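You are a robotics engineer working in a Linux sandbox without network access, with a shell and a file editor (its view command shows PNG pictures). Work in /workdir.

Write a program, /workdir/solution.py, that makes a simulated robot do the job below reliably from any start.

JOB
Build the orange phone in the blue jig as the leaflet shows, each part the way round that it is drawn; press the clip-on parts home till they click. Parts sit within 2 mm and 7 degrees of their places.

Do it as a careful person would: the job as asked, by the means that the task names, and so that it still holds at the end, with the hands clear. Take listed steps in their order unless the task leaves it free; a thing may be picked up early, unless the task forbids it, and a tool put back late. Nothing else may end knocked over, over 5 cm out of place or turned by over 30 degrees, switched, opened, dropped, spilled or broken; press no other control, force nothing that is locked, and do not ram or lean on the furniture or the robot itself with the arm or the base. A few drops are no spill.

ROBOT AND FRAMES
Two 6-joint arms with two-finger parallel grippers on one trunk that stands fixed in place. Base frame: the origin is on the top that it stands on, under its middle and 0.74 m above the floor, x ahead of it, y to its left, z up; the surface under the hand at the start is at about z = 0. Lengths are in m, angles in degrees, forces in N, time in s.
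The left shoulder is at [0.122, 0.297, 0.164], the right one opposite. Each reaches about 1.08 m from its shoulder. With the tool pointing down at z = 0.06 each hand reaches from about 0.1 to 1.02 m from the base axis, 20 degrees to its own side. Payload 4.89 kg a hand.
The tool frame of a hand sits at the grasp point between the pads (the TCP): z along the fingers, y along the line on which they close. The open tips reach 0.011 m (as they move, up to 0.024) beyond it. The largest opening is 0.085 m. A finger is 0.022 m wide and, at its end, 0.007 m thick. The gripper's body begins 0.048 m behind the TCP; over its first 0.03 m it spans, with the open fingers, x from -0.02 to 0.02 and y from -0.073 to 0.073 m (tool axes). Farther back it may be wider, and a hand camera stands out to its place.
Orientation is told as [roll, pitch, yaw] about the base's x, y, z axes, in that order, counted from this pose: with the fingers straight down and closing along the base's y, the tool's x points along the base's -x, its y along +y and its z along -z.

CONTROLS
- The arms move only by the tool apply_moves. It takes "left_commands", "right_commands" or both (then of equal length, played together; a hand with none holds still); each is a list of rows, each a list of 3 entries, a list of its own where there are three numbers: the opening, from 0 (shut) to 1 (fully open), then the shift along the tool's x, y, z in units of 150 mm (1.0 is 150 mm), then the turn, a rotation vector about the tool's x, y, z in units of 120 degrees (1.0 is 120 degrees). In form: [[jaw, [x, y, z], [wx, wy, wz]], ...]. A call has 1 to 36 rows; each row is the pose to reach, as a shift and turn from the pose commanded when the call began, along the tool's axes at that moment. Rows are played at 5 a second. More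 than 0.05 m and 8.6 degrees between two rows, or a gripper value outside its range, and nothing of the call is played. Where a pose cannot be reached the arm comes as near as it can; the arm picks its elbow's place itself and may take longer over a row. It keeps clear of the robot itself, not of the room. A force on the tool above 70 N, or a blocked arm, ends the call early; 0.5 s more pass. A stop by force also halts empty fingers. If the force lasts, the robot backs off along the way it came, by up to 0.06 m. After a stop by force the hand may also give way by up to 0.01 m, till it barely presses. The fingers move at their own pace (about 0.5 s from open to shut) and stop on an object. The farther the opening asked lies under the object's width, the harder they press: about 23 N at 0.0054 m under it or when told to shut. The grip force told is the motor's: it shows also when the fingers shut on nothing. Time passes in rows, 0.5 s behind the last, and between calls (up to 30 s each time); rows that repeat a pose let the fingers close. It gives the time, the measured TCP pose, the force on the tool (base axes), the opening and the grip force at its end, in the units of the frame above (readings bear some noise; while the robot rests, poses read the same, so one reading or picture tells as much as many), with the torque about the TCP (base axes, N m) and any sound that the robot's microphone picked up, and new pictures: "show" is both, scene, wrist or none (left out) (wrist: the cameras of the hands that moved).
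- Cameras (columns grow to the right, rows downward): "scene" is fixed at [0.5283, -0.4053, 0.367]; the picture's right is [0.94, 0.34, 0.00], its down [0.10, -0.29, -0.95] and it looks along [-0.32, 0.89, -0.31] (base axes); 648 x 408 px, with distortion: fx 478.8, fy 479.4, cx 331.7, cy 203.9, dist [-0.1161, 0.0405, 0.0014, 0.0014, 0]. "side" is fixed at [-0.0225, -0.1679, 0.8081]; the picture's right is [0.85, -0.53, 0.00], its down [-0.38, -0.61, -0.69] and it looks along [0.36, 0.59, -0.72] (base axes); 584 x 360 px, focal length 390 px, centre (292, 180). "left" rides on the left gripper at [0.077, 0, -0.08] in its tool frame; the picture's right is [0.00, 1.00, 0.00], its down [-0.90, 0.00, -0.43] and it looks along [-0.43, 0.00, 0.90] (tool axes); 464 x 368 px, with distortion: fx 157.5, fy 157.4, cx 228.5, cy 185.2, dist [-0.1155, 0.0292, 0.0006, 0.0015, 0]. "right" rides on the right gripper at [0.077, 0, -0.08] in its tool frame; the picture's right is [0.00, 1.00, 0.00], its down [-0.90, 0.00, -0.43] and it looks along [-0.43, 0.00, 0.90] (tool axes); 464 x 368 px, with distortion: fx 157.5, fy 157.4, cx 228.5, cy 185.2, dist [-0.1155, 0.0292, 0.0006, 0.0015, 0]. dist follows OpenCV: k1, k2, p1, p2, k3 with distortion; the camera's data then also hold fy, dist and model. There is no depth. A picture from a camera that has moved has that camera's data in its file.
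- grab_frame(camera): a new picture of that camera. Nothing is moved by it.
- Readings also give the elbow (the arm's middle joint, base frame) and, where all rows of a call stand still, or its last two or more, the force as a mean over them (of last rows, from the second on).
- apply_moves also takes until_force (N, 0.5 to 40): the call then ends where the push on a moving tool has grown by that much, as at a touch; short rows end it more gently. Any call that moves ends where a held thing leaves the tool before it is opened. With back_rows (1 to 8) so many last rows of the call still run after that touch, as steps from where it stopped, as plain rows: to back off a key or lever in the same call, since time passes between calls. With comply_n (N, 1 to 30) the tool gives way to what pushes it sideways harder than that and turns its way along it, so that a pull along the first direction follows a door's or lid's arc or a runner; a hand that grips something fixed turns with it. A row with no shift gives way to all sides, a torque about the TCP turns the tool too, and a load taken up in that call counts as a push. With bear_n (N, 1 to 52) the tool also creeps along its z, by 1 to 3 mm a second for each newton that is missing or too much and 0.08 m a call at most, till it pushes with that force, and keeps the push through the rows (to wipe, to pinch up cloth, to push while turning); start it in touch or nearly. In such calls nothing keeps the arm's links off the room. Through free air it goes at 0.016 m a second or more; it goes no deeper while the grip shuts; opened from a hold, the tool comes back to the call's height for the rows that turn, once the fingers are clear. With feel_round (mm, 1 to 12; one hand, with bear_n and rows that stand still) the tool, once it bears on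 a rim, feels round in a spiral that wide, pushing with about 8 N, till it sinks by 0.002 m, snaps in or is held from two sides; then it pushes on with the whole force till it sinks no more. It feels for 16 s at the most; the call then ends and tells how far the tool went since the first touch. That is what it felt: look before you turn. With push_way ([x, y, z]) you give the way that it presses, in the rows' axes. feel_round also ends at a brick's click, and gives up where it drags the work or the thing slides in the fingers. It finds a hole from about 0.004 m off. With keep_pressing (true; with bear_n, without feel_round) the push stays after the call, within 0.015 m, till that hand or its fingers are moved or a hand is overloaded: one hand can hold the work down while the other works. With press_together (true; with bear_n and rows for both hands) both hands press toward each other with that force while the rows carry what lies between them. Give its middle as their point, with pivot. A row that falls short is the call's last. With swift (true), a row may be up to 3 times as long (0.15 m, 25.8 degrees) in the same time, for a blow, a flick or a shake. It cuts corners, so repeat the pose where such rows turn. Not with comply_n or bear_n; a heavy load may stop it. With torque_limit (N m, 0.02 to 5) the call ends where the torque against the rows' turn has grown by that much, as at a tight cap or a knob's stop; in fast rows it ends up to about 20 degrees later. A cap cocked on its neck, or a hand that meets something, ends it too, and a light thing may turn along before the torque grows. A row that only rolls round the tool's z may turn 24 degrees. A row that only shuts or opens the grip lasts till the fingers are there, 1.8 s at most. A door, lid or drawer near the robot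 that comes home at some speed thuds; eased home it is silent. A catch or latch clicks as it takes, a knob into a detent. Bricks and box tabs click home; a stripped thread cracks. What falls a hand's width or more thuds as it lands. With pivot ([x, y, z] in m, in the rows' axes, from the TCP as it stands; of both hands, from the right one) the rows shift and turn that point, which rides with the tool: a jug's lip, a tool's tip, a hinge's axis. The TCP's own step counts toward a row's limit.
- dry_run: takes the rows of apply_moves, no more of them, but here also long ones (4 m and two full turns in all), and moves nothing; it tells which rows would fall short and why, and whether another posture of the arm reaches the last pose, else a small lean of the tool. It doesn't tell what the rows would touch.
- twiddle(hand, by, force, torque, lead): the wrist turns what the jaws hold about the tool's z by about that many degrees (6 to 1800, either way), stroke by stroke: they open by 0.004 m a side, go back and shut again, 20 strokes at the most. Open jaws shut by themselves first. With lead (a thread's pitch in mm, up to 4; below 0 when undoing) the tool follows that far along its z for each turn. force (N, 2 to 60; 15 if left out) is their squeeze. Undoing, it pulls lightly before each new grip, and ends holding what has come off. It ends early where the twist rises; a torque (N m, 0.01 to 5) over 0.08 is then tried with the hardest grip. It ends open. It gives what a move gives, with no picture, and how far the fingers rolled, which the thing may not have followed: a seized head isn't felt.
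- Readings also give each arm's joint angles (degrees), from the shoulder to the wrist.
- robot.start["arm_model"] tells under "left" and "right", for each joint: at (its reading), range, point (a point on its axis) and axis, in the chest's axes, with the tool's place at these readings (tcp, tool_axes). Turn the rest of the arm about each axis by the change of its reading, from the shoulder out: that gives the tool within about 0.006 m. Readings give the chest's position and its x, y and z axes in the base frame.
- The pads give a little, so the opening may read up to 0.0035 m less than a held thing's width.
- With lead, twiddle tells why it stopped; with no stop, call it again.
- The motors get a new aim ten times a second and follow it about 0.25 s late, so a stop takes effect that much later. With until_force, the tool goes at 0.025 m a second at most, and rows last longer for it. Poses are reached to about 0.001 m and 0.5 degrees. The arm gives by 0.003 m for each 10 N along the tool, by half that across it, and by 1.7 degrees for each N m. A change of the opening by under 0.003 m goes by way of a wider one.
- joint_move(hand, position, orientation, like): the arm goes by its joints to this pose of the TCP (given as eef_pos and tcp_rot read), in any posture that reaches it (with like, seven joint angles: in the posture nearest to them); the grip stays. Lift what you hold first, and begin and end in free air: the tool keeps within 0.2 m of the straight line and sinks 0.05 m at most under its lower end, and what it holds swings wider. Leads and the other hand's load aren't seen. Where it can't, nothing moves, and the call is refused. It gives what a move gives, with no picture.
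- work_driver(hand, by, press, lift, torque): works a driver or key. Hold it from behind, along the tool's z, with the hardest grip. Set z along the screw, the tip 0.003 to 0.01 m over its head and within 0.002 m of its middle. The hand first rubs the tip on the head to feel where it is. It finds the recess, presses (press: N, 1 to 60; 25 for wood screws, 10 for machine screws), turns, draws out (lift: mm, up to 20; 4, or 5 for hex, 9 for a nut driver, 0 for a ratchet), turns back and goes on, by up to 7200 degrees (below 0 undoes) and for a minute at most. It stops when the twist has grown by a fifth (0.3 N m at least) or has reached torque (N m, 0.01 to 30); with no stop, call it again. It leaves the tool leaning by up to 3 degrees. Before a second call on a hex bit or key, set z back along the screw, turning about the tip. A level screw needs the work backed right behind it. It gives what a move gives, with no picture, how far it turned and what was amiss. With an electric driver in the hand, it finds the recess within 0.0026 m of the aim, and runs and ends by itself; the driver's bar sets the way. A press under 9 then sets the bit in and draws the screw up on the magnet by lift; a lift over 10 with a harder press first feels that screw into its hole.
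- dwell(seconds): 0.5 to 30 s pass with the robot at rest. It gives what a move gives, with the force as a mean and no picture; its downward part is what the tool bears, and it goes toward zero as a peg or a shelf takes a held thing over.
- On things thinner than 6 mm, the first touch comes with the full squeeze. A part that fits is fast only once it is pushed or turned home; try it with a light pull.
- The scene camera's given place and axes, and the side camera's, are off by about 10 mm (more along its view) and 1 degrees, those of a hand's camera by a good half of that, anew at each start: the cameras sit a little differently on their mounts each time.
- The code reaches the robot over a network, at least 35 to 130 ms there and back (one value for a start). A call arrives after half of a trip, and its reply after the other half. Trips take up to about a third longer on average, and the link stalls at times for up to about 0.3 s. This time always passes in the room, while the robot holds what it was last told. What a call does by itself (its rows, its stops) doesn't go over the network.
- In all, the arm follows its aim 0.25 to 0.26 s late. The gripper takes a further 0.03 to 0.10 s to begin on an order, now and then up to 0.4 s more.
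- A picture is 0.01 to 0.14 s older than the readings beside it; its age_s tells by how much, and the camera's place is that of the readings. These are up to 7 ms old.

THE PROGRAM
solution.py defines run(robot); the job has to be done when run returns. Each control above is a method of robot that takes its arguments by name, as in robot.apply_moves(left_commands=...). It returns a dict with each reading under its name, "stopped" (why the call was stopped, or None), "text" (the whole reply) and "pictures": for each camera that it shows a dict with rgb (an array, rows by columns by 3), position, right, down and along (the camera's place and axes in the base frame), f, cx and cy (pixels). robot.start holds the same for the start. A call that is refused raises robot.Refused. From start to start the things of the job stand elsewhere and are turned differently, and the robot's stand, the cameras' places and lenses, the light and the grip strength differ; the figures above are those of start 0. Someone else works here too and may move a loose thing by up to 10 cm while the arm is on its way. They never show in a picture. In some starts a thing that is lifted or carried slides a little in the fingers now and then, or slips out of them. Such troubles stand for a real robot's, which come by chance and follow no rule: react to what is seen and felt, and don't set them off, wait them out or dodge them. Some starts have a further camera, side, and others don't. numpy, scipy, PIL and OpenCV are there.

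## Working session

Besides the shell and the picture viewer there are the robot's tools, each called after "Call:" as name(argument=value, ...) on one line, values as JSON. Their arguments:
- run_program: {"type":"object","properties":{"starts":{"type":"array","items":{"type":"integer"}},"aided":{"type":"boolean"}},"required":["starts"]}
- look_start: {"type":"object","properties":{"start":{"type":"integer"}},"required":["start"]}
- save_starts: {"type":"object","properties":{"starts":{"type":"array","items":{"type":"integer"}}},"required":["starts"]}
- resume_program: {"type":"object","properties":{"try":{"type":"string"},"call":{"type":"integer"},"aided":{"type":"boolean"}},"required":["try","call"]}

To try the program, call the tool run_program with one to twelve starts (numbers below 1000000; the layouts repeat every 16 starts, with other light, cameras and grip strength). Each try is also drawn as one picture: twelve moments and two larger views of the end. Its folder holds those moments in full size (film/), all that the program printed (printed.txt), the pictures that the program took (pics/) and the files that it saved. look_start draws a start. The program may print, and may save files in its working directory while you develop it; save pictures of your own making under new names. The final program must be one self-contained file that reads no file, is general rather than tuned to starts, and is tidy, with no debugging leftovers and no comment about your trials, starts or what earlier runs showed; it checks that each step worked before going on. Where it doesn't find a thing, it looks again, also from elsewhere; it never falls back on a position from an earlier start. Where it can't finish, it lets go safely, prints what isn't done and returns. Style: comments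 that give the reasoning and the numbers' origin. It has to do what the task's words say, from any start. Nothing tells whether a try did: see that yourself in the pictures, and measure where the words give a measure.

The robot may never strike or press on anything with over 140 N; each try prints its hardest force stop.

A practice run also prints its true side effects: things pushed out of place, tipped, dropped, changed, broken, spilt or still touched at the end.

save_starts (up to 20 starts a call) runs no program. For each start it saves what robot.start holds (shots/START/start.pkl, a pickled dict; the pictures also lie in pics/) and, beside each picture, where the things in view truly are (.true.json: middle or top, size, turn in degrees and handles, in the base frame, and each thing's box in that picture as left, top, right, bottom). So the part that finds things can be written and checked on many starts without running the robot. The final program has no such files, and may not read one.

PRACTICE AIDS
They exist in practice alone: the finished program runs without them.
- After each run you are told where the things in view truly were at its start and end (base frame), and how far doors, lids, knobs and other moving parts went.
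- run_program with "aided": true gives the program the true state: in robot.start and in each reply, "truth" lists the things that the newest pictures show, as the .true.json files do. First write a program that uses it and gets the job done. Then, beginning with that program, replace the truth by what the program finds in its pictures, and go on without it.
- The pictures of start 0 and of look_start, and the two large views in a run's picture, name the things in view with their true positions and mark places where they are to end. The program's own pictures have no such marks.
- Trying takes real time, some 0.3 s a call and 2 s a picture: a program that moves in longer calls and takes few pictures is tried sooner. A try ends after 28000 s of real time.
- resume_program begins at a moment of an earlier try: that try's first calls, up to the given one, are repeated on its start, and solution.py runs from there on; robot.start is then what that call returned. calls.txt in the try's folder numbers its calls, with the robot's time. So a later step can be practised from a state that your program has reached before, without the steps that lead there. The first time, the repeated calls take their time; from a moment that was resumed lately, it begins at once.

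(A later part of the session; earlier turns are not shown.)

```bash
cd /workdir && cat src/70_find.py
```

```text
# ----------------------------------------------------------------------------------------------
# Finding the jig and the parts
# ----------------------------------------------------------------------------------------------
CLOSE = 0.135                   # the nearest view that keeps the fingertips 0.04 m over the bench
DOUBTFUL, SURE = 0.3, 0.62      # a look-alike explains up to half of a close view, the right part more
TRAY_TOP, PEDESTAL_TOP = 5.8 * MM, 12.8 * MM        # over the bench, by touch


def agreement(compared):
    return np.mean([c.explained for c in compared])


def merit(compared):
    return (agreement(compared) + np.mean([c.likeness for c in compared])) / 2


def measure(views, part, point, yaw, levels):
    """How well the views agree with a part, and its pose.

    The first view shows it at this point (on SEARCH_LEVEL) with about this yaw. Pictures tell a small
    part's height only to a few mm, so it is put on one of the levels (height, head start) that it can
    lie on, unless it clearly fits better askew or higher up.
    """
    shape, eye = part.shape, views[0].camera.p
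    turn, softs = "Z" * bool(part.symmetry), SOFTS if part.long else SOFTS[1:]
    tries = []
    for foot, head_start in levels:
        top = eye + (point - eye) * (eye[2] - foot - shape.level) / (eye[2] - point[2])
        for flip in (0, 180) if part.symmetry == 360 else (0,):
            pose, compared = fit(views, shape, Frame(top - shape.level * UP, turn_z(yaw + flip)), "xy" + turn, softs)
            tries.append((merit(compared) + head_start, pose, compared))
    _, pose, compared = max(tries, key=lambda result: result[0])
    # A long part may lie with one end on the edge of a tray or of the jig.
    for free, gain in (("xyz" + turn, 0.08), ("xyzXYZ", 0.03))[:1 + part.long]:
        loose, also = fit(views, shape, pose, free, softs)
        if merit(also) > merit(compared) + gain and (loose.tilt > 1.5 or loose.p[2] > pose.p[2] + 1.5 * MM):
            pose, compared = loose, also
    return agreement(compared), pose


def on_level(pose):
    return np.array([*pose.p[:2], SEARCH_LEVEL])


def covers(shape, centre, yaw, point):
    """Whether the point lies on a shape with this centre and yaw, or within 3 mm of it."""
    return np.all(np.abs((point - centre) @ turn_z(yaw))[:2] < np.abs(shape.points[:, :2]).max(0) + 3 * MM)


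def jig_marks(view, jig):
    """How clearly the red arrow and the white lettering lie where they do on a jig with this pose.

    Either may have a part on it. The camera may still sit 0.01 m off, hence the wide windows.
    """
    image, _ = view.plan(jig.shifted(JIG.level * UP), (200, 128), MM)
    arrow = np.percentile(tint(image[:24, 52:76])[..., 0], 95)
    across = np.log(image[55:145, :32, 0] + 4).mean(0)
    lettering = np.max(across[6:-6] - np.maximum(across[:-12], across[12:]))
    return max(arrow, 0) + max(lettering, 0)


class Finder:
    """Knows the bench from the hand cameras' pictures."""

    def __init__(self, rig):
        self.rig = rig
        self.overview = [hand.take_in(rig.reply["pictures"][side]) for side, hand in rig.hands.items()]
        self.side_wall, self.back_wall, self.leaflet = survey_room(rig.room, self.overview, 0.018)
        self.jig, self.leads, self.known, self.wanted = None, {}, {}, list(PARTS)

    def survey(self, spacing=0.19, shift=0.0):
        """Views of the whole bench, from the side wall to 1.1 m from it; beyond that lies another job."""
        columns = self.side_wall - np.arange(0.13 + shift, 1.1, spacing)
        rows = np.arange(0.15 + shift / 2, self.back_wall - 0.05, spacing)
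        views = []
        for point in [np.array([x, y, 0]) for i, y in enumerate(columns) for x in rows[::(-1) ** i]]:
            x, y, _ = self.leaflet.inverse()(point)
            if x < 0 or abs(y) > 0.21:
                views.append(self.rig.look_at(point, 1.25 * spacing))
        return [view for view in views if view]

    def hits(self, views, shape, symmetry):
        """Where the views show something like the shape, the likeliest first: (score, point, yaw)."""
        found = []
        for view in views:
            for score, point, yaw in search(view, shape, symmetry, count=4):
                # Slanted views show the sides too, which the search does not draw.
                score -= 0.15 * (np.linalg.norm((point - view.camera.p)[:2]) / view.camera.p[2]) ** 2
                if score > 0.1 and self.side_wall - point[1] < 1.15 and not self.rig.room.hides(view.camera.p, point):
                    found.append((score, point, yaw))
        found.sort(key=lambda hit: -hit[0])
        return [hit for i, hit in enumerate(found) if all(np.linalg.norm(hit[1] - other[1]) > 0.02 for other in found[:i])]

    def sort_out(self, views):
        """For each part still wanted, the places to look for it. A place goes first to the part most like it;
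        large parts have a head start, since a mark on one can look like a small part."""
        hits = [(hit, part) for part in self.wanted for hit in self.hits(views, part.shape, part.symmetry)
                if not covers(FRAME, self.jig.p, self.jig.yaw, hit[1])]
        taken, leads = {}, {part: [] for part in self.wanted}
        for (score, point, yaw), part in sorted(hits, key=lambda entry: -entry[0][0] - 6 * entry[1].shape.reach):
            if part not in taken and not any(covers(other.shape, *place, point) for other, place in taken.items()):
                taken[part] = (point, yaw)
                leads[part].insert(0, (point, yaw))
            elif score > 0.25:
                leads[part].append((point, yaw))
        return leads

    def start(self):
        """Finds the jig, then each hand measures the bench's height, its camera's mount and the jig's place."""
        for shift in (0.0, 0.09):
            self.overview += self.survey(shift=shift)
            for _, point, _ in self.hits(self.overview, JIG, 360)[:2]:
                if self.jig_near(point):
                    for hand in self.rig.hands.values():
                        self.touch_pad(hand)
                        self.calibrate(hand)
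                    self.side_wall, self.back_wall, self.leaflet = survey_room(self.rig.room, self.overview, 0.01)
                    self.leads = self.sort_out(self.overview[2:])
                    return
        raise Trouble("the jig is not to be seen")

    def jig_near(self, point):
        """Whether a closer view shows the jig near this point, and which way round it lies."""
        view = self.rig.look_at(point, 0.2)
        for score, point, yaw in self.hits([view], JIG, 360)[:1] if view else []:
            ends = [Frame([*point[:2], 0], turn_z(yaw + turn)) for turn in (0, 180)]
            marks = [jig_marks(view, end) for end in ends]
            print(f"  jig {score:.2f} ends", np.round(marks, 2))  #D
            if score > 0.35 and abs(marks[0] - marks[1]) > 0.3:
                self.jig = ends[int(np.argmax(marks))]
        return self.jig is not None

    def touch_pad(self, hand):
        """The bench's height as this arm reads it, by a light touch on the jig's pad."""
        hand.jaw = 0.0
        tools = [self.jig @ nip_frame([x, 0, JIG_PAD * MM + 0.008], closing, 0, 0.0)
                 for x in (0, 0.04, -0.04) for closing in (0, 90, 180, 270)]
        tools = [tool for tool, gap in zip(tools, hand.room_for(tools)) if gap > MARGIN]
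        for tool in sorted(tools, key=lambda tool: abs(wrap(tool.yaw - hand.tool.yaw)))[:3]:
            try:
                hand.travel(tool.shifted(0.02 * UP))
                hand.look()
                hand.go(tool)
            except Trouble as trouble:
                print(f"  touching elsewhere: {trouble}")
                continue
            hand.bear(2, 20)
            hand.bear(3, 4)
            bench = hand.tool.p[2] - fingertip(0) - JIG_PAD * MM
            print(f"  {hand.side} touch {bench / MM:.2f} {hand.force}")  #D
            hand.rise(0.02)
            if abs(bench) < 3 * MM:     # the robot stands on the bench, so anything else was not the pad
                hand.bench = bench
                return

    def calibrate(self, hand):
        """Turning the hand between views of the jig tells the camera's offset from the jig's."""
        views = []
        for distances in ((0.15, 0.19), (0.21, 0.17)):
            for index, roll in enumerate((-150, -90, -30, 30, 90, 150)):
                yaw = SIDE[hand.side] * (posture(hand.side, [tool_frame(self.jig.p, 0)])[2][0] + roll)
                point = self.jig([(-0.04, 0.04, 0)[index % 3], 0, 0.01])
                view = self.rig.look_at(point, distances[index % 2], yaw=yaw, hands=[hand])
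                views += [view] if view else []
            if len(views) >= 3:
                pose, explained = calibrate(views, JIG, Frame([*self.jig.p[:2], hand.bench], self.jig.R))
                print(f"  {hand.side} mount", (hand.mount.error.p / MM).round(2), turn_of(hand.mount.error.R).round(2), (pose.p / MM).round(2), round(pose.yaw, 2), np.round(explained, 2))  #D
                if np.median(explained) > 0.4:      # a good fit explains about 0.6
                    self.jig, hand.phone, hand.mount.known = pose, pose.shifted(JIG_PAD * MM * UP), True
                    return
                hand.mount.error = Frame()
        print(f"  the {hand.side} hand gets no good views of the jig, and is left out")

    def whereabouts(self, part, last_seen):
        """Places to look for a part, ever more widely: (point, yaw). Places known to hold another are left out."""
        def open_leads(leads):
            others = [other for other in self.wanted if other is not part]
            return (lead for lead in leads if not any(
                covers(other.shape, *self.known[other], lead[0]) for other in others if other in self.known))

        leads = list(open_leads([lead for lead in (last_seen, self.known.get(part)) if lead] + self.leads[part][:4]))
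        first = 1 if last_seen else 2
        yield from open_leads(leads[:first])
        if leads:
            # It may have been moved by 0.1 m. The fingers hide one side, so the hand turns and looks again.
            views = [self.rig.look_at(leads[0][0], 0.21)]
            if views[0]:
                views.append(self.rig.look_at(leads[0][0], 0.21, yaw=views[0].tool.yaw, hands=[self.rig.hands[views[0].side]]))
            yield from open_leads(self.sort_out([view for view in views if view])[part][:2])
        yield from open_leads(leads[first:])
        for spacing, shift in ((0.19, 0.09), (0.14, 0.0)):
            self.overview = self.survey(spacing, shift)
            self.leads = self.sort_out(self.overview)
            yield from open_leads(self.leads[part][:4])

    def levels(self, hand, part, point):
        """The heights at which a part's foot can be at this point, each with its head start in the choice."""
        if covers(FRAME, self.jig.p, self.jig.yaw, point):
            return [(hand.phone.p[2] + part.place.p[2] + rise * MM, 0) for rise in (0, 2, 4, 7)]
        if covers(JIG, self.jig.p, self.jig.yaw, point):
            return [(hand.bench + JIG.level, 0)]
        # Taken too high, a part is only missed; taken too low, the pads hold its pedestal and lift the tray.
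        return [(hand.bench, 0), (hand.bench + TRAY_TOP, 0), (hand.bench + PEDESTAL_TOP - part.shape.sag, 0.05)]

    def match(self, hand, views, part, point):
        """How well the part fits what two close views show near the point, and its pose there."""
        on_jig, best = covers(JIG, self.jig.p, self.jig.yaw, point), (0.0, None)
        for pair in (views, views[::-1]):
            for score, found, yaw in search(pair[0], part.shape, part.symmetry, point, 1, on_jig):
                if score > 0.22 and best[0] < SURE and not self.rig.room.hides(pair[0].camera.p, found):
                    best = max(best, measure(pair, part, found, yaw, self.levels(hand, part, found)), key=lambda result: result[0])
        return best

    def inspect(self, hand, part, point):
        """The part's pose and the view of it from above, if close views show it near this point."""
        distance = CLOSE + 0.4 * part.shape.reach
        above = self.rig.look_at(point, distance, hands=[hand])
        if not above:
            raise Trouble(f"the {hand.side} hand gets no view of {point.round(3)}")
        # A second view from 30 degrees to the side gives the height, and is free of the metals' glare.
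        ray = unit(above.camera.p - point)
        aside = above.tool.R[:, 1] * (-1 if ray @ above.tool.R[:, 1] > 0 else 1)
        views = [above, self.rig.look_at(point, distance, unit(ray + 0.58 * aside), hands=[hand]) or above]
        agreed, pose = self.match(hand, views, part, point)
        print(f"  {hand.side} seen", pose and (pose.p / MM).round(1), pose and f"{pose.yaw:.1f} tilt {pose.tilt:.1f} agreed {agreed:.2f}")  #D
        if agreed < DOUBTFUL:
            return None
        # It may be a look-alike or, unless it stands on a pedestal, a mark on a larger part.
        stands = abs(pose.p[2] - hand.bench - PEDESTAL_TOP + part.shape.sag) < 0.2 * MM
        for other in self.wanted:
            larger = other.long and not part.long and not stands
            if other is not part and (larger or agreed < SURE):
                better, there = self.match(hand, views, other, on_level(pose))
                if better > min(agreed, 0.5 if larger else 1) and covers(other.shape, there.p, there.yaw, pose.p):
                    print(f"  that is the {other.name} {better:.2f}")  #D
                    self.known[other] = (on_level(there), there.yaw)
                    return None
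        return pose, above

    def bare_spots(self, hand, radius):
        """Places with nothing but bench within this radius, as a fresh view confirms; near the jig first."""
        step, size, middle = 0.005, (121, 161), Frame([0.4, self.jig.p[1], hand.bench])
        green, seen = bench_maps(self.overview, middle, size, step)
        room = step * cv2.distanceTransform(np.pad(green > 0.7 * seen, 1).astype(np.uint8), cv2.DIST_L2, 3)[1:-1, 1:-1]
        spots = [middle([*(cell - np.array(size) // 2) * step, 0]) for cell in np.argwhere(room > radius)]
        # An upright tool has the most freedom from 0.33 m off both shoulders on.
        spots.sort(key=lambda spot: np.linalg.norm(spot - self.jig.p) + 5 * sum(
            max(0, 0.33 - np.linalg.norm(spot[:2] - SHOULDER[:2] * [1, side])) for side in BOTH))
        for _ in range(4):
            view = spots and self.rig.look_at(spots[0], CLOSE + radius, hands=[hand])
            if view:
                green, seen = bench_maps([view], Frame(spots[0]), (25, 25), radius / 15)
                if green.sum() > 0.97 * seen.sum():
                    yield spots[0]
            spots = [spot for spot in spots if np.linalg.norm(spot - spots[0]) > 0.06]
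```

```bash
cd /workdir && cat src/40_kin.py src/50_rig.py
```

```text
# ----------------------------------------------------------------------------------------------
# The arms' geometry, and paths that keep them clear of the room and of each other
# ----------------------------------------------------------------------------------------------
# Link sizes are those of robot.start["arm_model"]; the right arm mirrors the left one in y.
SHOULDER = np.array([0.06, 0.42, 0.164])
UPPER_ARM, FOREARM, WRIST_LINK, TOOL_LENGTH = 0.425, 0.392, 0.100, 0.242
UPPER_OFFSET, FOREARM_OFFSET, TOOL_OFFSET = 0.138, 0.007, 0.134
SIDE = {"left": 1.0, "right": -1.0}
OTHER = {"left": "right", "right": "left"}
DOWN = np.diag([-1.0, 1.0, -1.0])                 # the tool's axes at roll = pitch = yaw = 0
CAMERA_ON_TOOL = np.array([0.077, 0.0, -0.08])
MARGIN = 0.008                                    # least gap between the arm's hull and anything else
SHY = 0.014                                       # the robot itself refuses to come nearer to its own body


def hand_hull(opening, load=()):
    """Balls (x, y, z, radius; tool axes) that cover a hand and what it holds."""
    # Toward its own body the robot reckons with the open linkage at any opening, as dry_run tells.
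    reckoned = [[0, s * 0.07, -0.056, 0.02] for s in BOTH]
    body = [[0, 0, -0.135, 0.042], [0, 0, -0.10, 0.042], [0, 0, -0.065, 0.033], [0, 0.04, -0.08, 0.027],
            [0, -0.04, -0.08, 0.027], [0.08, 0, -0.092, 0.022], [0.055, 0, -0.105, 0.015], [-0.052, 0, -0.095, 0.025]]
    # The linkage spans 0.073 m a side when open and about 0.055 m when shut.
    finger, knuckle = opening / 2 + 0.005, 0.033 + 0.2 * opening
    fingers = [[0, s * y, z, r] for s in BOTH
               for y, z, r in ((finger, 0.005, 0.013), (finger + 0.006, -0.022, 0.018), (knuckle, -0.052, 0.023))]
    return np.array([*reckoned, *body, *fingers, *load])


def chain(points, radius, count):
    """Balls along the straight line between two points."""
    a, b = np.array(points, float)
    return [[*(a + t * (b - a)), radius] for t in np.linspace(0, 1, count)]


# The mast between the arms as the fixed cameras show it: foot, plate, leaning pole and head.
MAST_BALLS = np.array(
    chain([(0, 0, 0.02), (0, 0, 0.06)], 0.055, 2) + chain([(-0.10, 0, 0.095), (0.072, 0, 0.095)], 0.028, 8)
    + chain([(0, 0, 0.11), (-0.16, 0, 0.75)], 0.02, 30) + chain([(-0.16, 0, 0.78), (-0.16, 0, 0.9)], 0.025, 4)
    + chain([(-0.13, -0.11, 0.9), (-0.13, 0.11, 0.9)], 0.06, 5))


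def tool_frame(p, yaw, lean=(0, 0, 0)):
    """The tool at p pointing down with this yaw, then leaned by a rotation vector in its own axes."""
    return Frame(p, turn_z(yaw) @ DOWN @ turn_by(lean))


def posture(side, tools, hull=()):
    """Inverse kinematics of one arm, elbow up, for a list of tool frames.

    Returns the balls that cover the arm (poses x balls x 4), how many degrees are left to the
    nearest joint limit (below 0: out of reach), and heading and roll of the first and last joint.
    """
    mirror = np.array([1.0, SIDE[side], 1.0])
    p = np.array([t.p for t in tools]) * mirror
    R = np.array([t.R for t in tools]) * mirror[:, None] * mirror
    axis = R[:, :, 2]
    wrist = p - TOOL_LENGTH * axis
    out = wrist[:, :2] - SHOULDER[:2]
    distance = np.linalg.norm(out, axis=1)
    heading = np.arctan2(out[:, 1], out[:, 0]) + np.arcsin(np.minimum(1, TOOL_OFFSET / distance))
    ahead = np.stack([np.cos(heading), np.sin(heading), 0 * heading], 1)
    outward = np.stack([-np.sin(heading), np.cos(heading), 0 * heading], 1)
    link = unit(np.cross(axis, outward))
    hub = wrist - WRIST_LINK * link
    reach, rise = np.sum((hub - SHOULDER) * ahead, 1), hub[:, 2] - SHOULDER[2]
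    cosine = (reach ** 2 + rise ** 2 - UPPER_ARM ** 2 - FOREARM ** 2) / (2 * UPPER_ARM * FOREARM)
    bend = np.arccos(np.clip(cosine, -1, 1))
    lift = np.arctan2(reach, rise) - np.arctan2(FOREARM * np.sin(bend), UPPER_ARM + FOREARM * np.cos(bend))
    roll = np.degrees(np.arctan2(np.sum(axis * np.cross(link, R[:, :, 0]), 1), -np.sum(link * R[:, :, 0], 1)))
    # Bent by under 12 degrees the elbow is too near to stretched; past 159 the wrist nears the upper arm.
    slack = np.min([np.degrees(bend) - 12, 158.5 - np.degrees(bend), 174 - abs(roll),
                    165 - abs(np.degrees(heading)), 1000 * (distance - TOOL_OFFSET - 0.02)], 0)

    elbow = SHOULDER + UPPER_ARM * (np.sin(lift)[:, None] * ahead + np.cos(lift)[:, None] * [0, 0, 1])
    shoulder = SHOULDER + 0 * p
    fore = hub + (TOOL_OFFSET - FOREARM_OFFSET) * outward
    tubes = [(shoulder - [0, 0, 0.13], shoulder + [0, 0, 0.01], 0.068, 3),
             (shoulder - 0.07 * outward, shoulder - 0.158 * outward, 0.062, 3),
             (shoulder - UPPER_OFFSET * outward, elbow - UPPER_OFFSET * outward, 0.054, 11),
             (elbow - 0.158 * outward, elbow, 0.062, 4),
             (elbow - FOREARM_OFFSET * outward, fore, 0.044, 11),
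             (fore + 0.02 * outward, hub, 0.044, 5),
             (hub - 0.02 * link, wrist, 0.044, 4),
             (wrist - 0.02 * axis, wrist + 0.08 * axis, 0.044, 4)]
    balls = [np.c_[a + t * (b - a), np.full(len(p), r)] for a, b, r, n in tubes for t in np.linspace(0, 1, n)]
    balls += [np.c_[p + R @ ball[:3], np.full(len(p), ball[3])] for ball in hull]
    return np.stack(balls, 1) * [*mirror, 1], slack, np.degrees(heading), roll


# Among an arm's balls: its base, base to upper arm, wrist and hand, the linkage as the robot reckons it.
BASE, TRUNK, HAND, RECKONED = slice(0, 3), slice(0, 17), slice(37, None), slice(45, 47)


def ball_gap(a, b):
    """Least gap between two sets of balls, for each pose of the first."""
    squares = sum((a[..., :, None, axis] - b[..., None, :, axis]) ** 2 for axis in range(3))
    return (np.sqrt(squares) - a[..., :, None, 3] - b[..., None, :, 3]).min((-1, -2))


class Room:
    """What stands in the arms' way: convex solids, each a list of planes (outward normal, offset)."""

    def __init__(self):
        self.solids = {}

    def put(self, name, frame, planes):
        normals = unit(np.array([n for n, _ in planes], float)) @ frame.R.T
        points = frame([point for _, point in planes])
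        self.solids[name] = (normals, np.sum(normals * points, 1))

    def hides(self, eye, point):
        """Whether a solid stands between the eye and the point, or round the point."""
        ray = np.linspace(eye, point, 30)
        return any(np.all(ray @ normals.T < offsets - 0.01, 1).any() for normals, offsets in self.solids.values())

    def gap(self, balls):
        moving = np.delete(balls, np.r_[BASE, RECKONED], 1)
        gap = np.minimum(ball_gap(moving, MAST_BALLS), ball_gap(balls[:, HAND], balls[:, TRUNK]) - SHY)
        for normals, offsets in self.solids.values():
            outside = (moving[..., :3] @ normals.T - offsets).max(-1) - moving[..., 3]
            gap = np.minimum(gap, outside.min(1))
        return gap


def lean_of(tool):
    """The tool's lean, as tool_frame takes it."""
    tilt = np.cross([0, 0, -1], tool.R[:, 2])
    return np.degrees(np.arcsin(np.linalg.norm(tilt))) * tool.R.T @ tilt / (np.linalg.norm(tilt) + 1e-12)


def blend(side, start, goal, swing):
    """Tool frames from start to goal, at most 0.01 m and 2 degrees apart.

    The tool goes straight, or with swing in an arc round the shoulder. It turns the way that keeps
    the last joint within its range.
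    """
    _, _, heading, roll = posture(side, [start, goal])
    leans = [lean_of(start), lean_of(goal)]
    yaw = SIDE[side] * (heading + roll)
    yaw += wrap(np.array([yaw_of(t.R @ turn_by(-lean) @ DOWN) for t, lean in zip((start, goal), leans)]) - yaw)
    centre = SHOULDER[:2] * [1, SIDE[side]]
    ends = [complex(*(t.p[:2] - centre)) for t in (start, goal)]
    sweep = np.angle(ends[1] / ends[0])
    length = np.linalg.norm(goal.p - start.p) + swing * 0.5 * abs(sweep) * max(map(abs, ends))
    turn = abs(yaw[1] - yaw[0]) + np.linalg.norm(leans[1] - leans[0])
    frames = []
    for t in np.linspace(0, 1, 2 + int(max(length / 0.01, turn / 2))):
        p = start.p + t * (goal.p - start.p)
        if swing:
            z = ends[0] * np.exp(1j * sweep * t) * (1 + t * (abs(ends[1] / ends[0]) - 1))
            p[:2] = centre + [z.real, z.imag]
        frames.append(tool_frame(p, yaw[0] + t * (yaw[1] - yaw[0]), leans[0] + t * (leans[1] - leans[0])))
    return frames


def polar_tool(side, heading, reach, z, roll=0.0):
    """The upright tool for a heading of the first joint, a reach along it and a roll of the last."""
    c, s = np.cos(np.radians(heading)), np.sin(np.radians(heading))
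    x, y = SHOULDER[0] + reach * c + TOOL_OFFSET * s, SHOULDER[1] + reach * s - TOOL_OFFSET * c
    return tool_frame([x, SIDE[side] * y, z], SIDE[side] * (heading + roll))


def clearance(room, side, tools, hull, other=None):
    """For each tool frame the arm's least gap to the room and the other arm; -1 where out of reach."""
    balls, slack, _, _ = posture(side, tools, hull)
    gap = room.gap(balls)
    if other is not None:
        gap = np.minimum(gap, ball_gap(balls[:, BASE.stop:], other) - SHY)
    return np.where(slack < 0, -1.0, gap)


def find_path(room, side, start, goal, hull, other):
    """A clear path as a list of tool frames, or None. It may be as tight as its own ends are."""
    ends = clearance(room, side, [start, goal], hull, other)
    if ends[1] < 0:
        return None

    def leg(a, b):
        for swing in (False, True):
            frames = blend(side, a, b, swing)
            checked = frames[::-2]
            # Away from its ends the path keeps 0.02 m, since the arm lags and cuts corners.
            needed = np.min([np.full(len(checked), 0.02)] + [
                gap - 0.002 + 0.1 * np.maximum(0, np.linalg.norm([f.p - end.p for f in checked], axis=1) - 0.035)
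                for gap, end in zip(np.maximum(ends, -0.05), (start, goal))], 0)
            if np.all(clearance(room, side, checked, hull, other) >= needed):
                return frames
        return None

    direct = leg(start, goal)
    if direct:
        return direct
    _, _, heading, roll = posture(side, [start, goal])
    low, lean = min(start.p[2], goal.p[2]), Frame(R=turn_by((lean_of(start) + lean_of(goal)) / 2))
    stops = [polar_tool(side, h, r, z, q) @ lean
             for h in np.linspace(heading.min() - 15, heading.max() + 15, 7) for r in (0.25, 0.35, 0.45, 0.55, 0.65)
             for z in (low, low + 0.1, 0.35, 0.5) for q in {roll[0], roll[1], roll.mean()}]
    stops += [end.shifted([dx, 0, dz]) for end in (start, goal) for dx in (0, -0.08) for dz in (0.05, 0.15, 0.3)]
    stops = [s for s, gap in zip(stops, clearance(room, side, stops, hull, other)) if gap > 0.02]
    stops.sort(key=lambda s: np.linalg.norm(s.p - start.p) + np.linalg.norm(s.p - goal.p))
    outward, inward = [], []
    for stop in stops[:80]:
        first, last = leg(start, stop), leg(stop, goal)
        if first and last:
            return first + last[1:]
        outward += [first] * bool(first)
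        inward += [last] * bool(last)
    for first in outward[::max(1, len(outward) // 8)]:
        for last in inward[::max(1, len(inward) // 8)]:
            middle = leg(first[-1], last[0])
            if middle:
                return first + middle[1:] + last[1:]
    return None


# ----------------------------------------------------------------------------------------------
# Moving the hands
# ----------------------------------------------------------------------------------------------
FULL_OPENING = 0.085
TRAVEL_HEIGHT = 0.08    # of the TCP: the tips and what hangs from them then clear the jig and the trays
LEEWAY = 0.014          # empty fingers may be that much lower
BRISK, GENTLE = 0.2, 0.1    # m/s, with empty fingers and with a part in them
SCATTER = 0.0045        # the arm stops about 0.001 m from its aim, and hardly ever this far
GIVE = 0.0003           # the arm gives by this many m for each N along the tool


class Hand:
    """One arm with its gripper and camera. Lengths are in m and in the base frame."""

    def __init__(self, rig, side):
        self.rig, self.side = rig, side
        self.mount = Mount()
        self.jaw = min(rig.reply[side + "_gripper_width"], FULL_OPENING)      # the opening asked for
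        self.bias = np.zeros(3)
        self.aim = self.tool                                                  # the pose commanded
        self.load = []                                                        # balls round what it holds
        # The two arms' readings differ by about 1 mm, so each keeps its own measure of bench and phone.
        self.bench, self.phone = 0.0, None

    def reading(self, name):
        return self.rig.reply[f"{self.side}_{name}"]

    @property
    def other(self):
        return self.rig.hands[OTHER[self.side]]

    @property
    def opening(self):
        return self.reading("gripper_width")

    @property
    def tool(self):
        turn = Rotation.from_euler("xyz", self.reading("tcp_rot"), degrees=True).as_matrix()
        return Frame(self.reading("eef_pos") + self.bias, turn @ DOWN)

    @property
    def force(self):
        return np.array(self.rig.reply.get(self.side + "_mean force", self.reading("force")))

    @property
    def hull(self):
        return hand_hull(max(self.opening, self.jaw), self.load)

    @property
    def balls(self):
        return posture(self.side, [self.tool], self.hull)[0][0]

    def take_in(self, picture):
        """The view of a picture taken at rest. Parts are measured by the camera's stated place, so the
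        TCP reading, which is up to some mm off that, is shifted to agree with it."""
        view = View(picture, self.mount, self.side, self.opening)
        miss = view.tool.p - self.tool.p
        miss *= 1.0 if np.linalg.norm(miss) > 0.6 * MM else 0.5
        self.bias, self.aim = self.bias + miss, self.aim.shifted(miss)
        return view

    def look(self):
        self.hold(show="wrist")
        return self.take_in(self.rig.reply["pictures"][self.side])

    def play(self, steps, **options):
        """One call of apply_moves; steps are frames relative to the pose commanded at its start."""
        rows = [[self.jaw / FULL_OPENING, np.round(s.p / 0.15, 7).tolist(), np.round(turn_of(s.R) / 120, 7).tolist()]
                for s in steps]
        self.rig.reply = self.rig.robot.apply_moves(**{self.side + "_commands": rows}, **options)
        for line in self.rig.reply["text"].splitlines():
            self.rig.sounds += line.replace(",", " ").split()[1:] if line.startswith("heard:") else []
        return self.rig.reply["stopped"]

    def hold(self, rows=1, **options):
        return self.play([Frame()] * rows, **options)

    def rows(self, tools, **options):
        """Moves through these tool frames. The arm stops a little off what is commanded, anew at each
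        move, so the commanded pose is kept track of and only drawn slowly toward the readings."""
        back = self.aim.inverse()
        stopped = self.play([back @ tool for tool in tools], **options)
        miss = offset(self.tool, tools[-1])
        lost = stopped or np.linalg.norm(miss[:3]) > SCATTER or np.linalg.norm(miss[3:]) > 0.02
        self.aim = self.tool if lost else nudged(tools[-1], 0.3 * miss)
        return stopped

    def settle(self, goal, within, turn=0.35):
        """Asks for a pose again and again until the arm happens to stop near enough to it.

        within: mm along the pads, across them and in height; turn: degrees.
        """
        axes = np.array([np.cross(goal.R[:, 1], UP), goal.R[:, 1], UP])
        for attempt in range(60):
            miss, slack = offset(self.tool, goal), 1 + attempt / 25
            square = np.degrees(np.abs(miss[3:]).max()) <= turn * slack
            if square and np.all(np.abs(axes @ miss[:3]) <= np.multiply(within, MM * slack)):
                return
            if self.force[2] > 6 or self.rows([Frame(goal.p, self.aim.R if square else goal.R)]):
                break
        raise Trouble(f"the {self.side} hand does not come to rest at {goal.p.round(3)}")

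    def bear(self, force, rows):
        """Creeps straight down until it pushes with this force. Rows that stand still keep it on its line."""
        stopped = self.hold(rows, bear_n=force, push_way=(-self.aim.R[2]).tolist())
        self.aim = self.tool.shifted([0, 0, -self.force[2] * GIVE])
        return stopped

    def lower(self, goal, way=UP):
        """The last stretch down to a tool frame, slowly and ready to stop at a touch.

        Returns the frame to work at: the goal, or just over a floor that came a little early.
        """
        stopped = self.rows([goal.shifted(0.005 * way), goal], until_force=5)
        miss = self.tool.p - goal.p
        if stopped:
            self.aim = goal.shifted(miss @ way * way)       # after a touch the commanded pose stays on its line
        if np.linalg.norm(miss) > SCATTER or stopped and miss @ way > 1.2 * MM:
            raise Trouble(f"the {self.side} hand {'met something' if stopped else 'stays'} {np.linalg.norm(miss) / MM:.0f} mm short")
        return self.aim.shifted(0.5 * MM * way) if stopped else goal

    def rise(self, height, way=UP):
        start = self.aim
        return self.rows([start.shifted(part * height * way) for part in (0.15, 0.5, 1)])

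    def follow(self, path):
        """Runs along a path from blend or find_path, easing in and out."""
        tools, last = [], path[0]
        for index, tool in enumerate(path[1:], 1):
            # Path frames are 0.01 m and 2 degrees apart; rows may be 0.05 m and 8.6 degrees.
            limit = min((GENTLE if self.load else BRISK) / 5, 0.015 * (1 + len(tools)), 0.01 + 0.005 * (len(path) - index))
            if (index == len(path) - 1 or np.linalg.norm(path[index + 1].p - last.p) > limit
                    or np.linalg.norm(turn_of(last.R.T @ path[index + 1].R)) > 7.2):
                tools.append(tool)
                last = tool
        while tools:
            chunk, tools = tools[:22], tools[22:]
            stopped = self.rows(chunk)
            if stopped:
                # It backs off along the way it came, so that it does not go on leaning on what it met.
                reached = np.argmin([np.linalg.norm(offset(tool, self.tool) * [1, 1, 1, 0.3, 0.3, 0.3]) for tool in path])
                if reached and "held thing" not in stopped:
                    self.rows(path[:reached][:-6:-1])
                raise Trouble(f"the {self.side} arm was stopped on its way: {stopped}")
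            miss = self.tool.inverse() @ chunk[-1]
            if np.linalg.norm(miss.p) > 0.008 or np.linalg.norm(turn_of(miss.R)) > 1.3:
                raise Trouble(f"the {self.side} arm fell short of {chunk[-1].p.round(3)}")

    def room_for(self, tools, opening=None):
        """For each tool frame the gap to the room and to the other arm's base, which cannot make way."""
        hull = self.hull if opening is None else hand_hull(opening)
        return clearance(self.rig.room, self.side, tools, hull, self.other.balls[BASE])

    def path_to(self, goal):
        return find_path(self.rig.room, self.side, self.tool, goal, self.hull, self.other.balls)

    def go(self, goal, then=()):
        """Goes to a tool frame by a clear path. The other arm makes way for it, and for the frames to come."""
        wanted = posture(self.side, [goal, *then], self.hull)[0]
        path = ball_gap(wanted, self.other.balls[BASE.stop:]).min() > SHY + MARGIN and self.path_to(goal)
        if not path:
            free_run = find_path(self.rig.room, self.side, self.tool, goal, self.hull, self.other.balls[BASE])
            if not free_run:
                raise Trouble(f"no clear way for the {self.side} arm to {goal.p.round(3)}")
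            for park in self.other.parks(wanted, posture(self.side, free_run[::-5], self.hull)[0])[:12]:
                path = self.other.path_to(park) and find_path(
                    self.rig.room, self.side, self.tool, goal, self.hull, posture(self.other.side, [park], self.other.hull)[0][0])
                if path:
                    self.other.follow(self.other.path_to(park))
                    break
            else:
                raise Trouble(f"the {self.other.side} arm cannot make way for the other")
        self.follow(path)

    def travel(self, goal, then=()):
        """Goes from one low place to another, by way of the travel height unless they are near each other."""
        start = self.tool
        if np.linalg.norm(goal.p - start.p) > 0.09 or np.linalg.norm(turn_of(start.R.T @ goal.R)) > 15:
            for end in (start, goal):
                if end.p[2] < TRAVEL_HEIGHT - LEEWAY - MM:
                    self.go(end.shifted((TRAVEL_HEIGHT - end.p[2]) * UP), [goal, *then])
        self.go(goal, then)

    def vantages(self, point, distance, way=UP, yaw=None):
        """Tool frames from which the camera sees a point from about this way and distance: (cost, frame),
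        cheapest first. The tool turns little, or to the yaw given."""
        start = (self.tool.yaw + 180) if yaw is None else yaw
        ways = [way, UP] + [turn_z(a) @ [np.sin(b), 0, np.cos(b)] for a in range(0, 360, 45) for b in (0.35, 0.65)]
        camera, options = (STATED_CAMERA @ self.mount.error).p, []
        for turn in range(-180, 180, 30):
            for lean in (0, 20, -20):
                axes = tool_frame([0, 0, 0], start + turn, (0, lean, 0)).R
                for other in ways:
                    x, y, z = -other @ axes
                    tool = Frame(point + distance * other - axes @ camera, axes)
                    # The point must lie between the fingertips and the picture's edge.
                    if -0.5 < x / z < 0.25 and abs(y / z) < 0.7:
                        tool.p[2] = max(tool.p[2], TRAVEL_HEIGHT - LEEWAY * (not self.load))
                        cost = 6 * np.linalg.norm(other - way) + abs(lean) / 20 + abs(turn) / (90 if yaw is None else 30)
                        options.append((cost, tool))
        options.sort(key=lambda option: option[0])
        for first in range(0, len(options), 12):
            batch = options[first:first + 12]
            yield from (option for option, gap in zip(batch, self.room_for([tool for _, tool in batch])) if gap > MARGIN)

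    def parks(self, *others):
        """Tool frames in which this arm is out of the other's way, best first.

        others: the other arm's balls in the poses that it has to reach, and in those that it may pass.
        """
        roll = np.clip(posture(self.side, [self.tool])[3][0], -90, 90)
        parks = [polar_tool(self.side, heading, reach, z, roll) for heading in range(-120, 106, 15)
                 for reach in (0.22, 0.32, 0.45) for z in (0.3, 0.45, 0.62)]
        parks = [park for park, gap in zip(parks, clearance(self.rig.room, self.side, parks, self.hull)) if gap > 0.025]
        gaps = np.array([[ball_gap(balls, own[BASE.stop:]).min() for balls in others]
                         for own in posture(self.side, parks, self.hull)[0]])
        costs = 0.02 * np.linalg.norm([park.p - self.tool.p for park in parks], axis=1) - np.minimum(gaps, 0.12).mean(1)
        return [parks[index] for index in np.argsort(costs) if gaps[index, 0] > SHY + MARGIN]

    def set_jaw(self, opening):
        self.jaw = float(np.clip(opening, 0, FULL_OPENING))
        self.hold()


class Rig:
    """The robot, its latest reply and what is known of the room."""

    def __init__(self, robot):
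        self.robot, self.reply, self.room, self.sounds = robot, robot.start, Room(), []
        self.hands = {side: Hand(self, side) for side in SIDE}

    @property
    def clicked(self):
        """Whether a clip has snapped in, and not popped out again."""
        return [sound for sound in self.sounds if sound in ("snap", "pop")][-1:] == ["snap"]

    def look_at(self, point, distance, way=UP, yaw=None, hands=None):
        """A view of a point, by the hand that gets the best one with the least ado; None if none can."""
        offers = []
        for hand in hands or self.hands.values():
            for cost, tool in islice(hand.vantages(np.asarray(point), distance, way, yaw), 3):
                offers.append((cost + 2 * np.linalg.norm(tool.p - hand.tool.p), hand, tool))
        for _, hand, tool in sorted(offers, key=lambda offer: offer[0]):
            try:
                hand.travel(tool)
                return hand.look()
            except Trouble as trouble:
                print(f"  looking from elsewhere: {trouble}")
        return None
```

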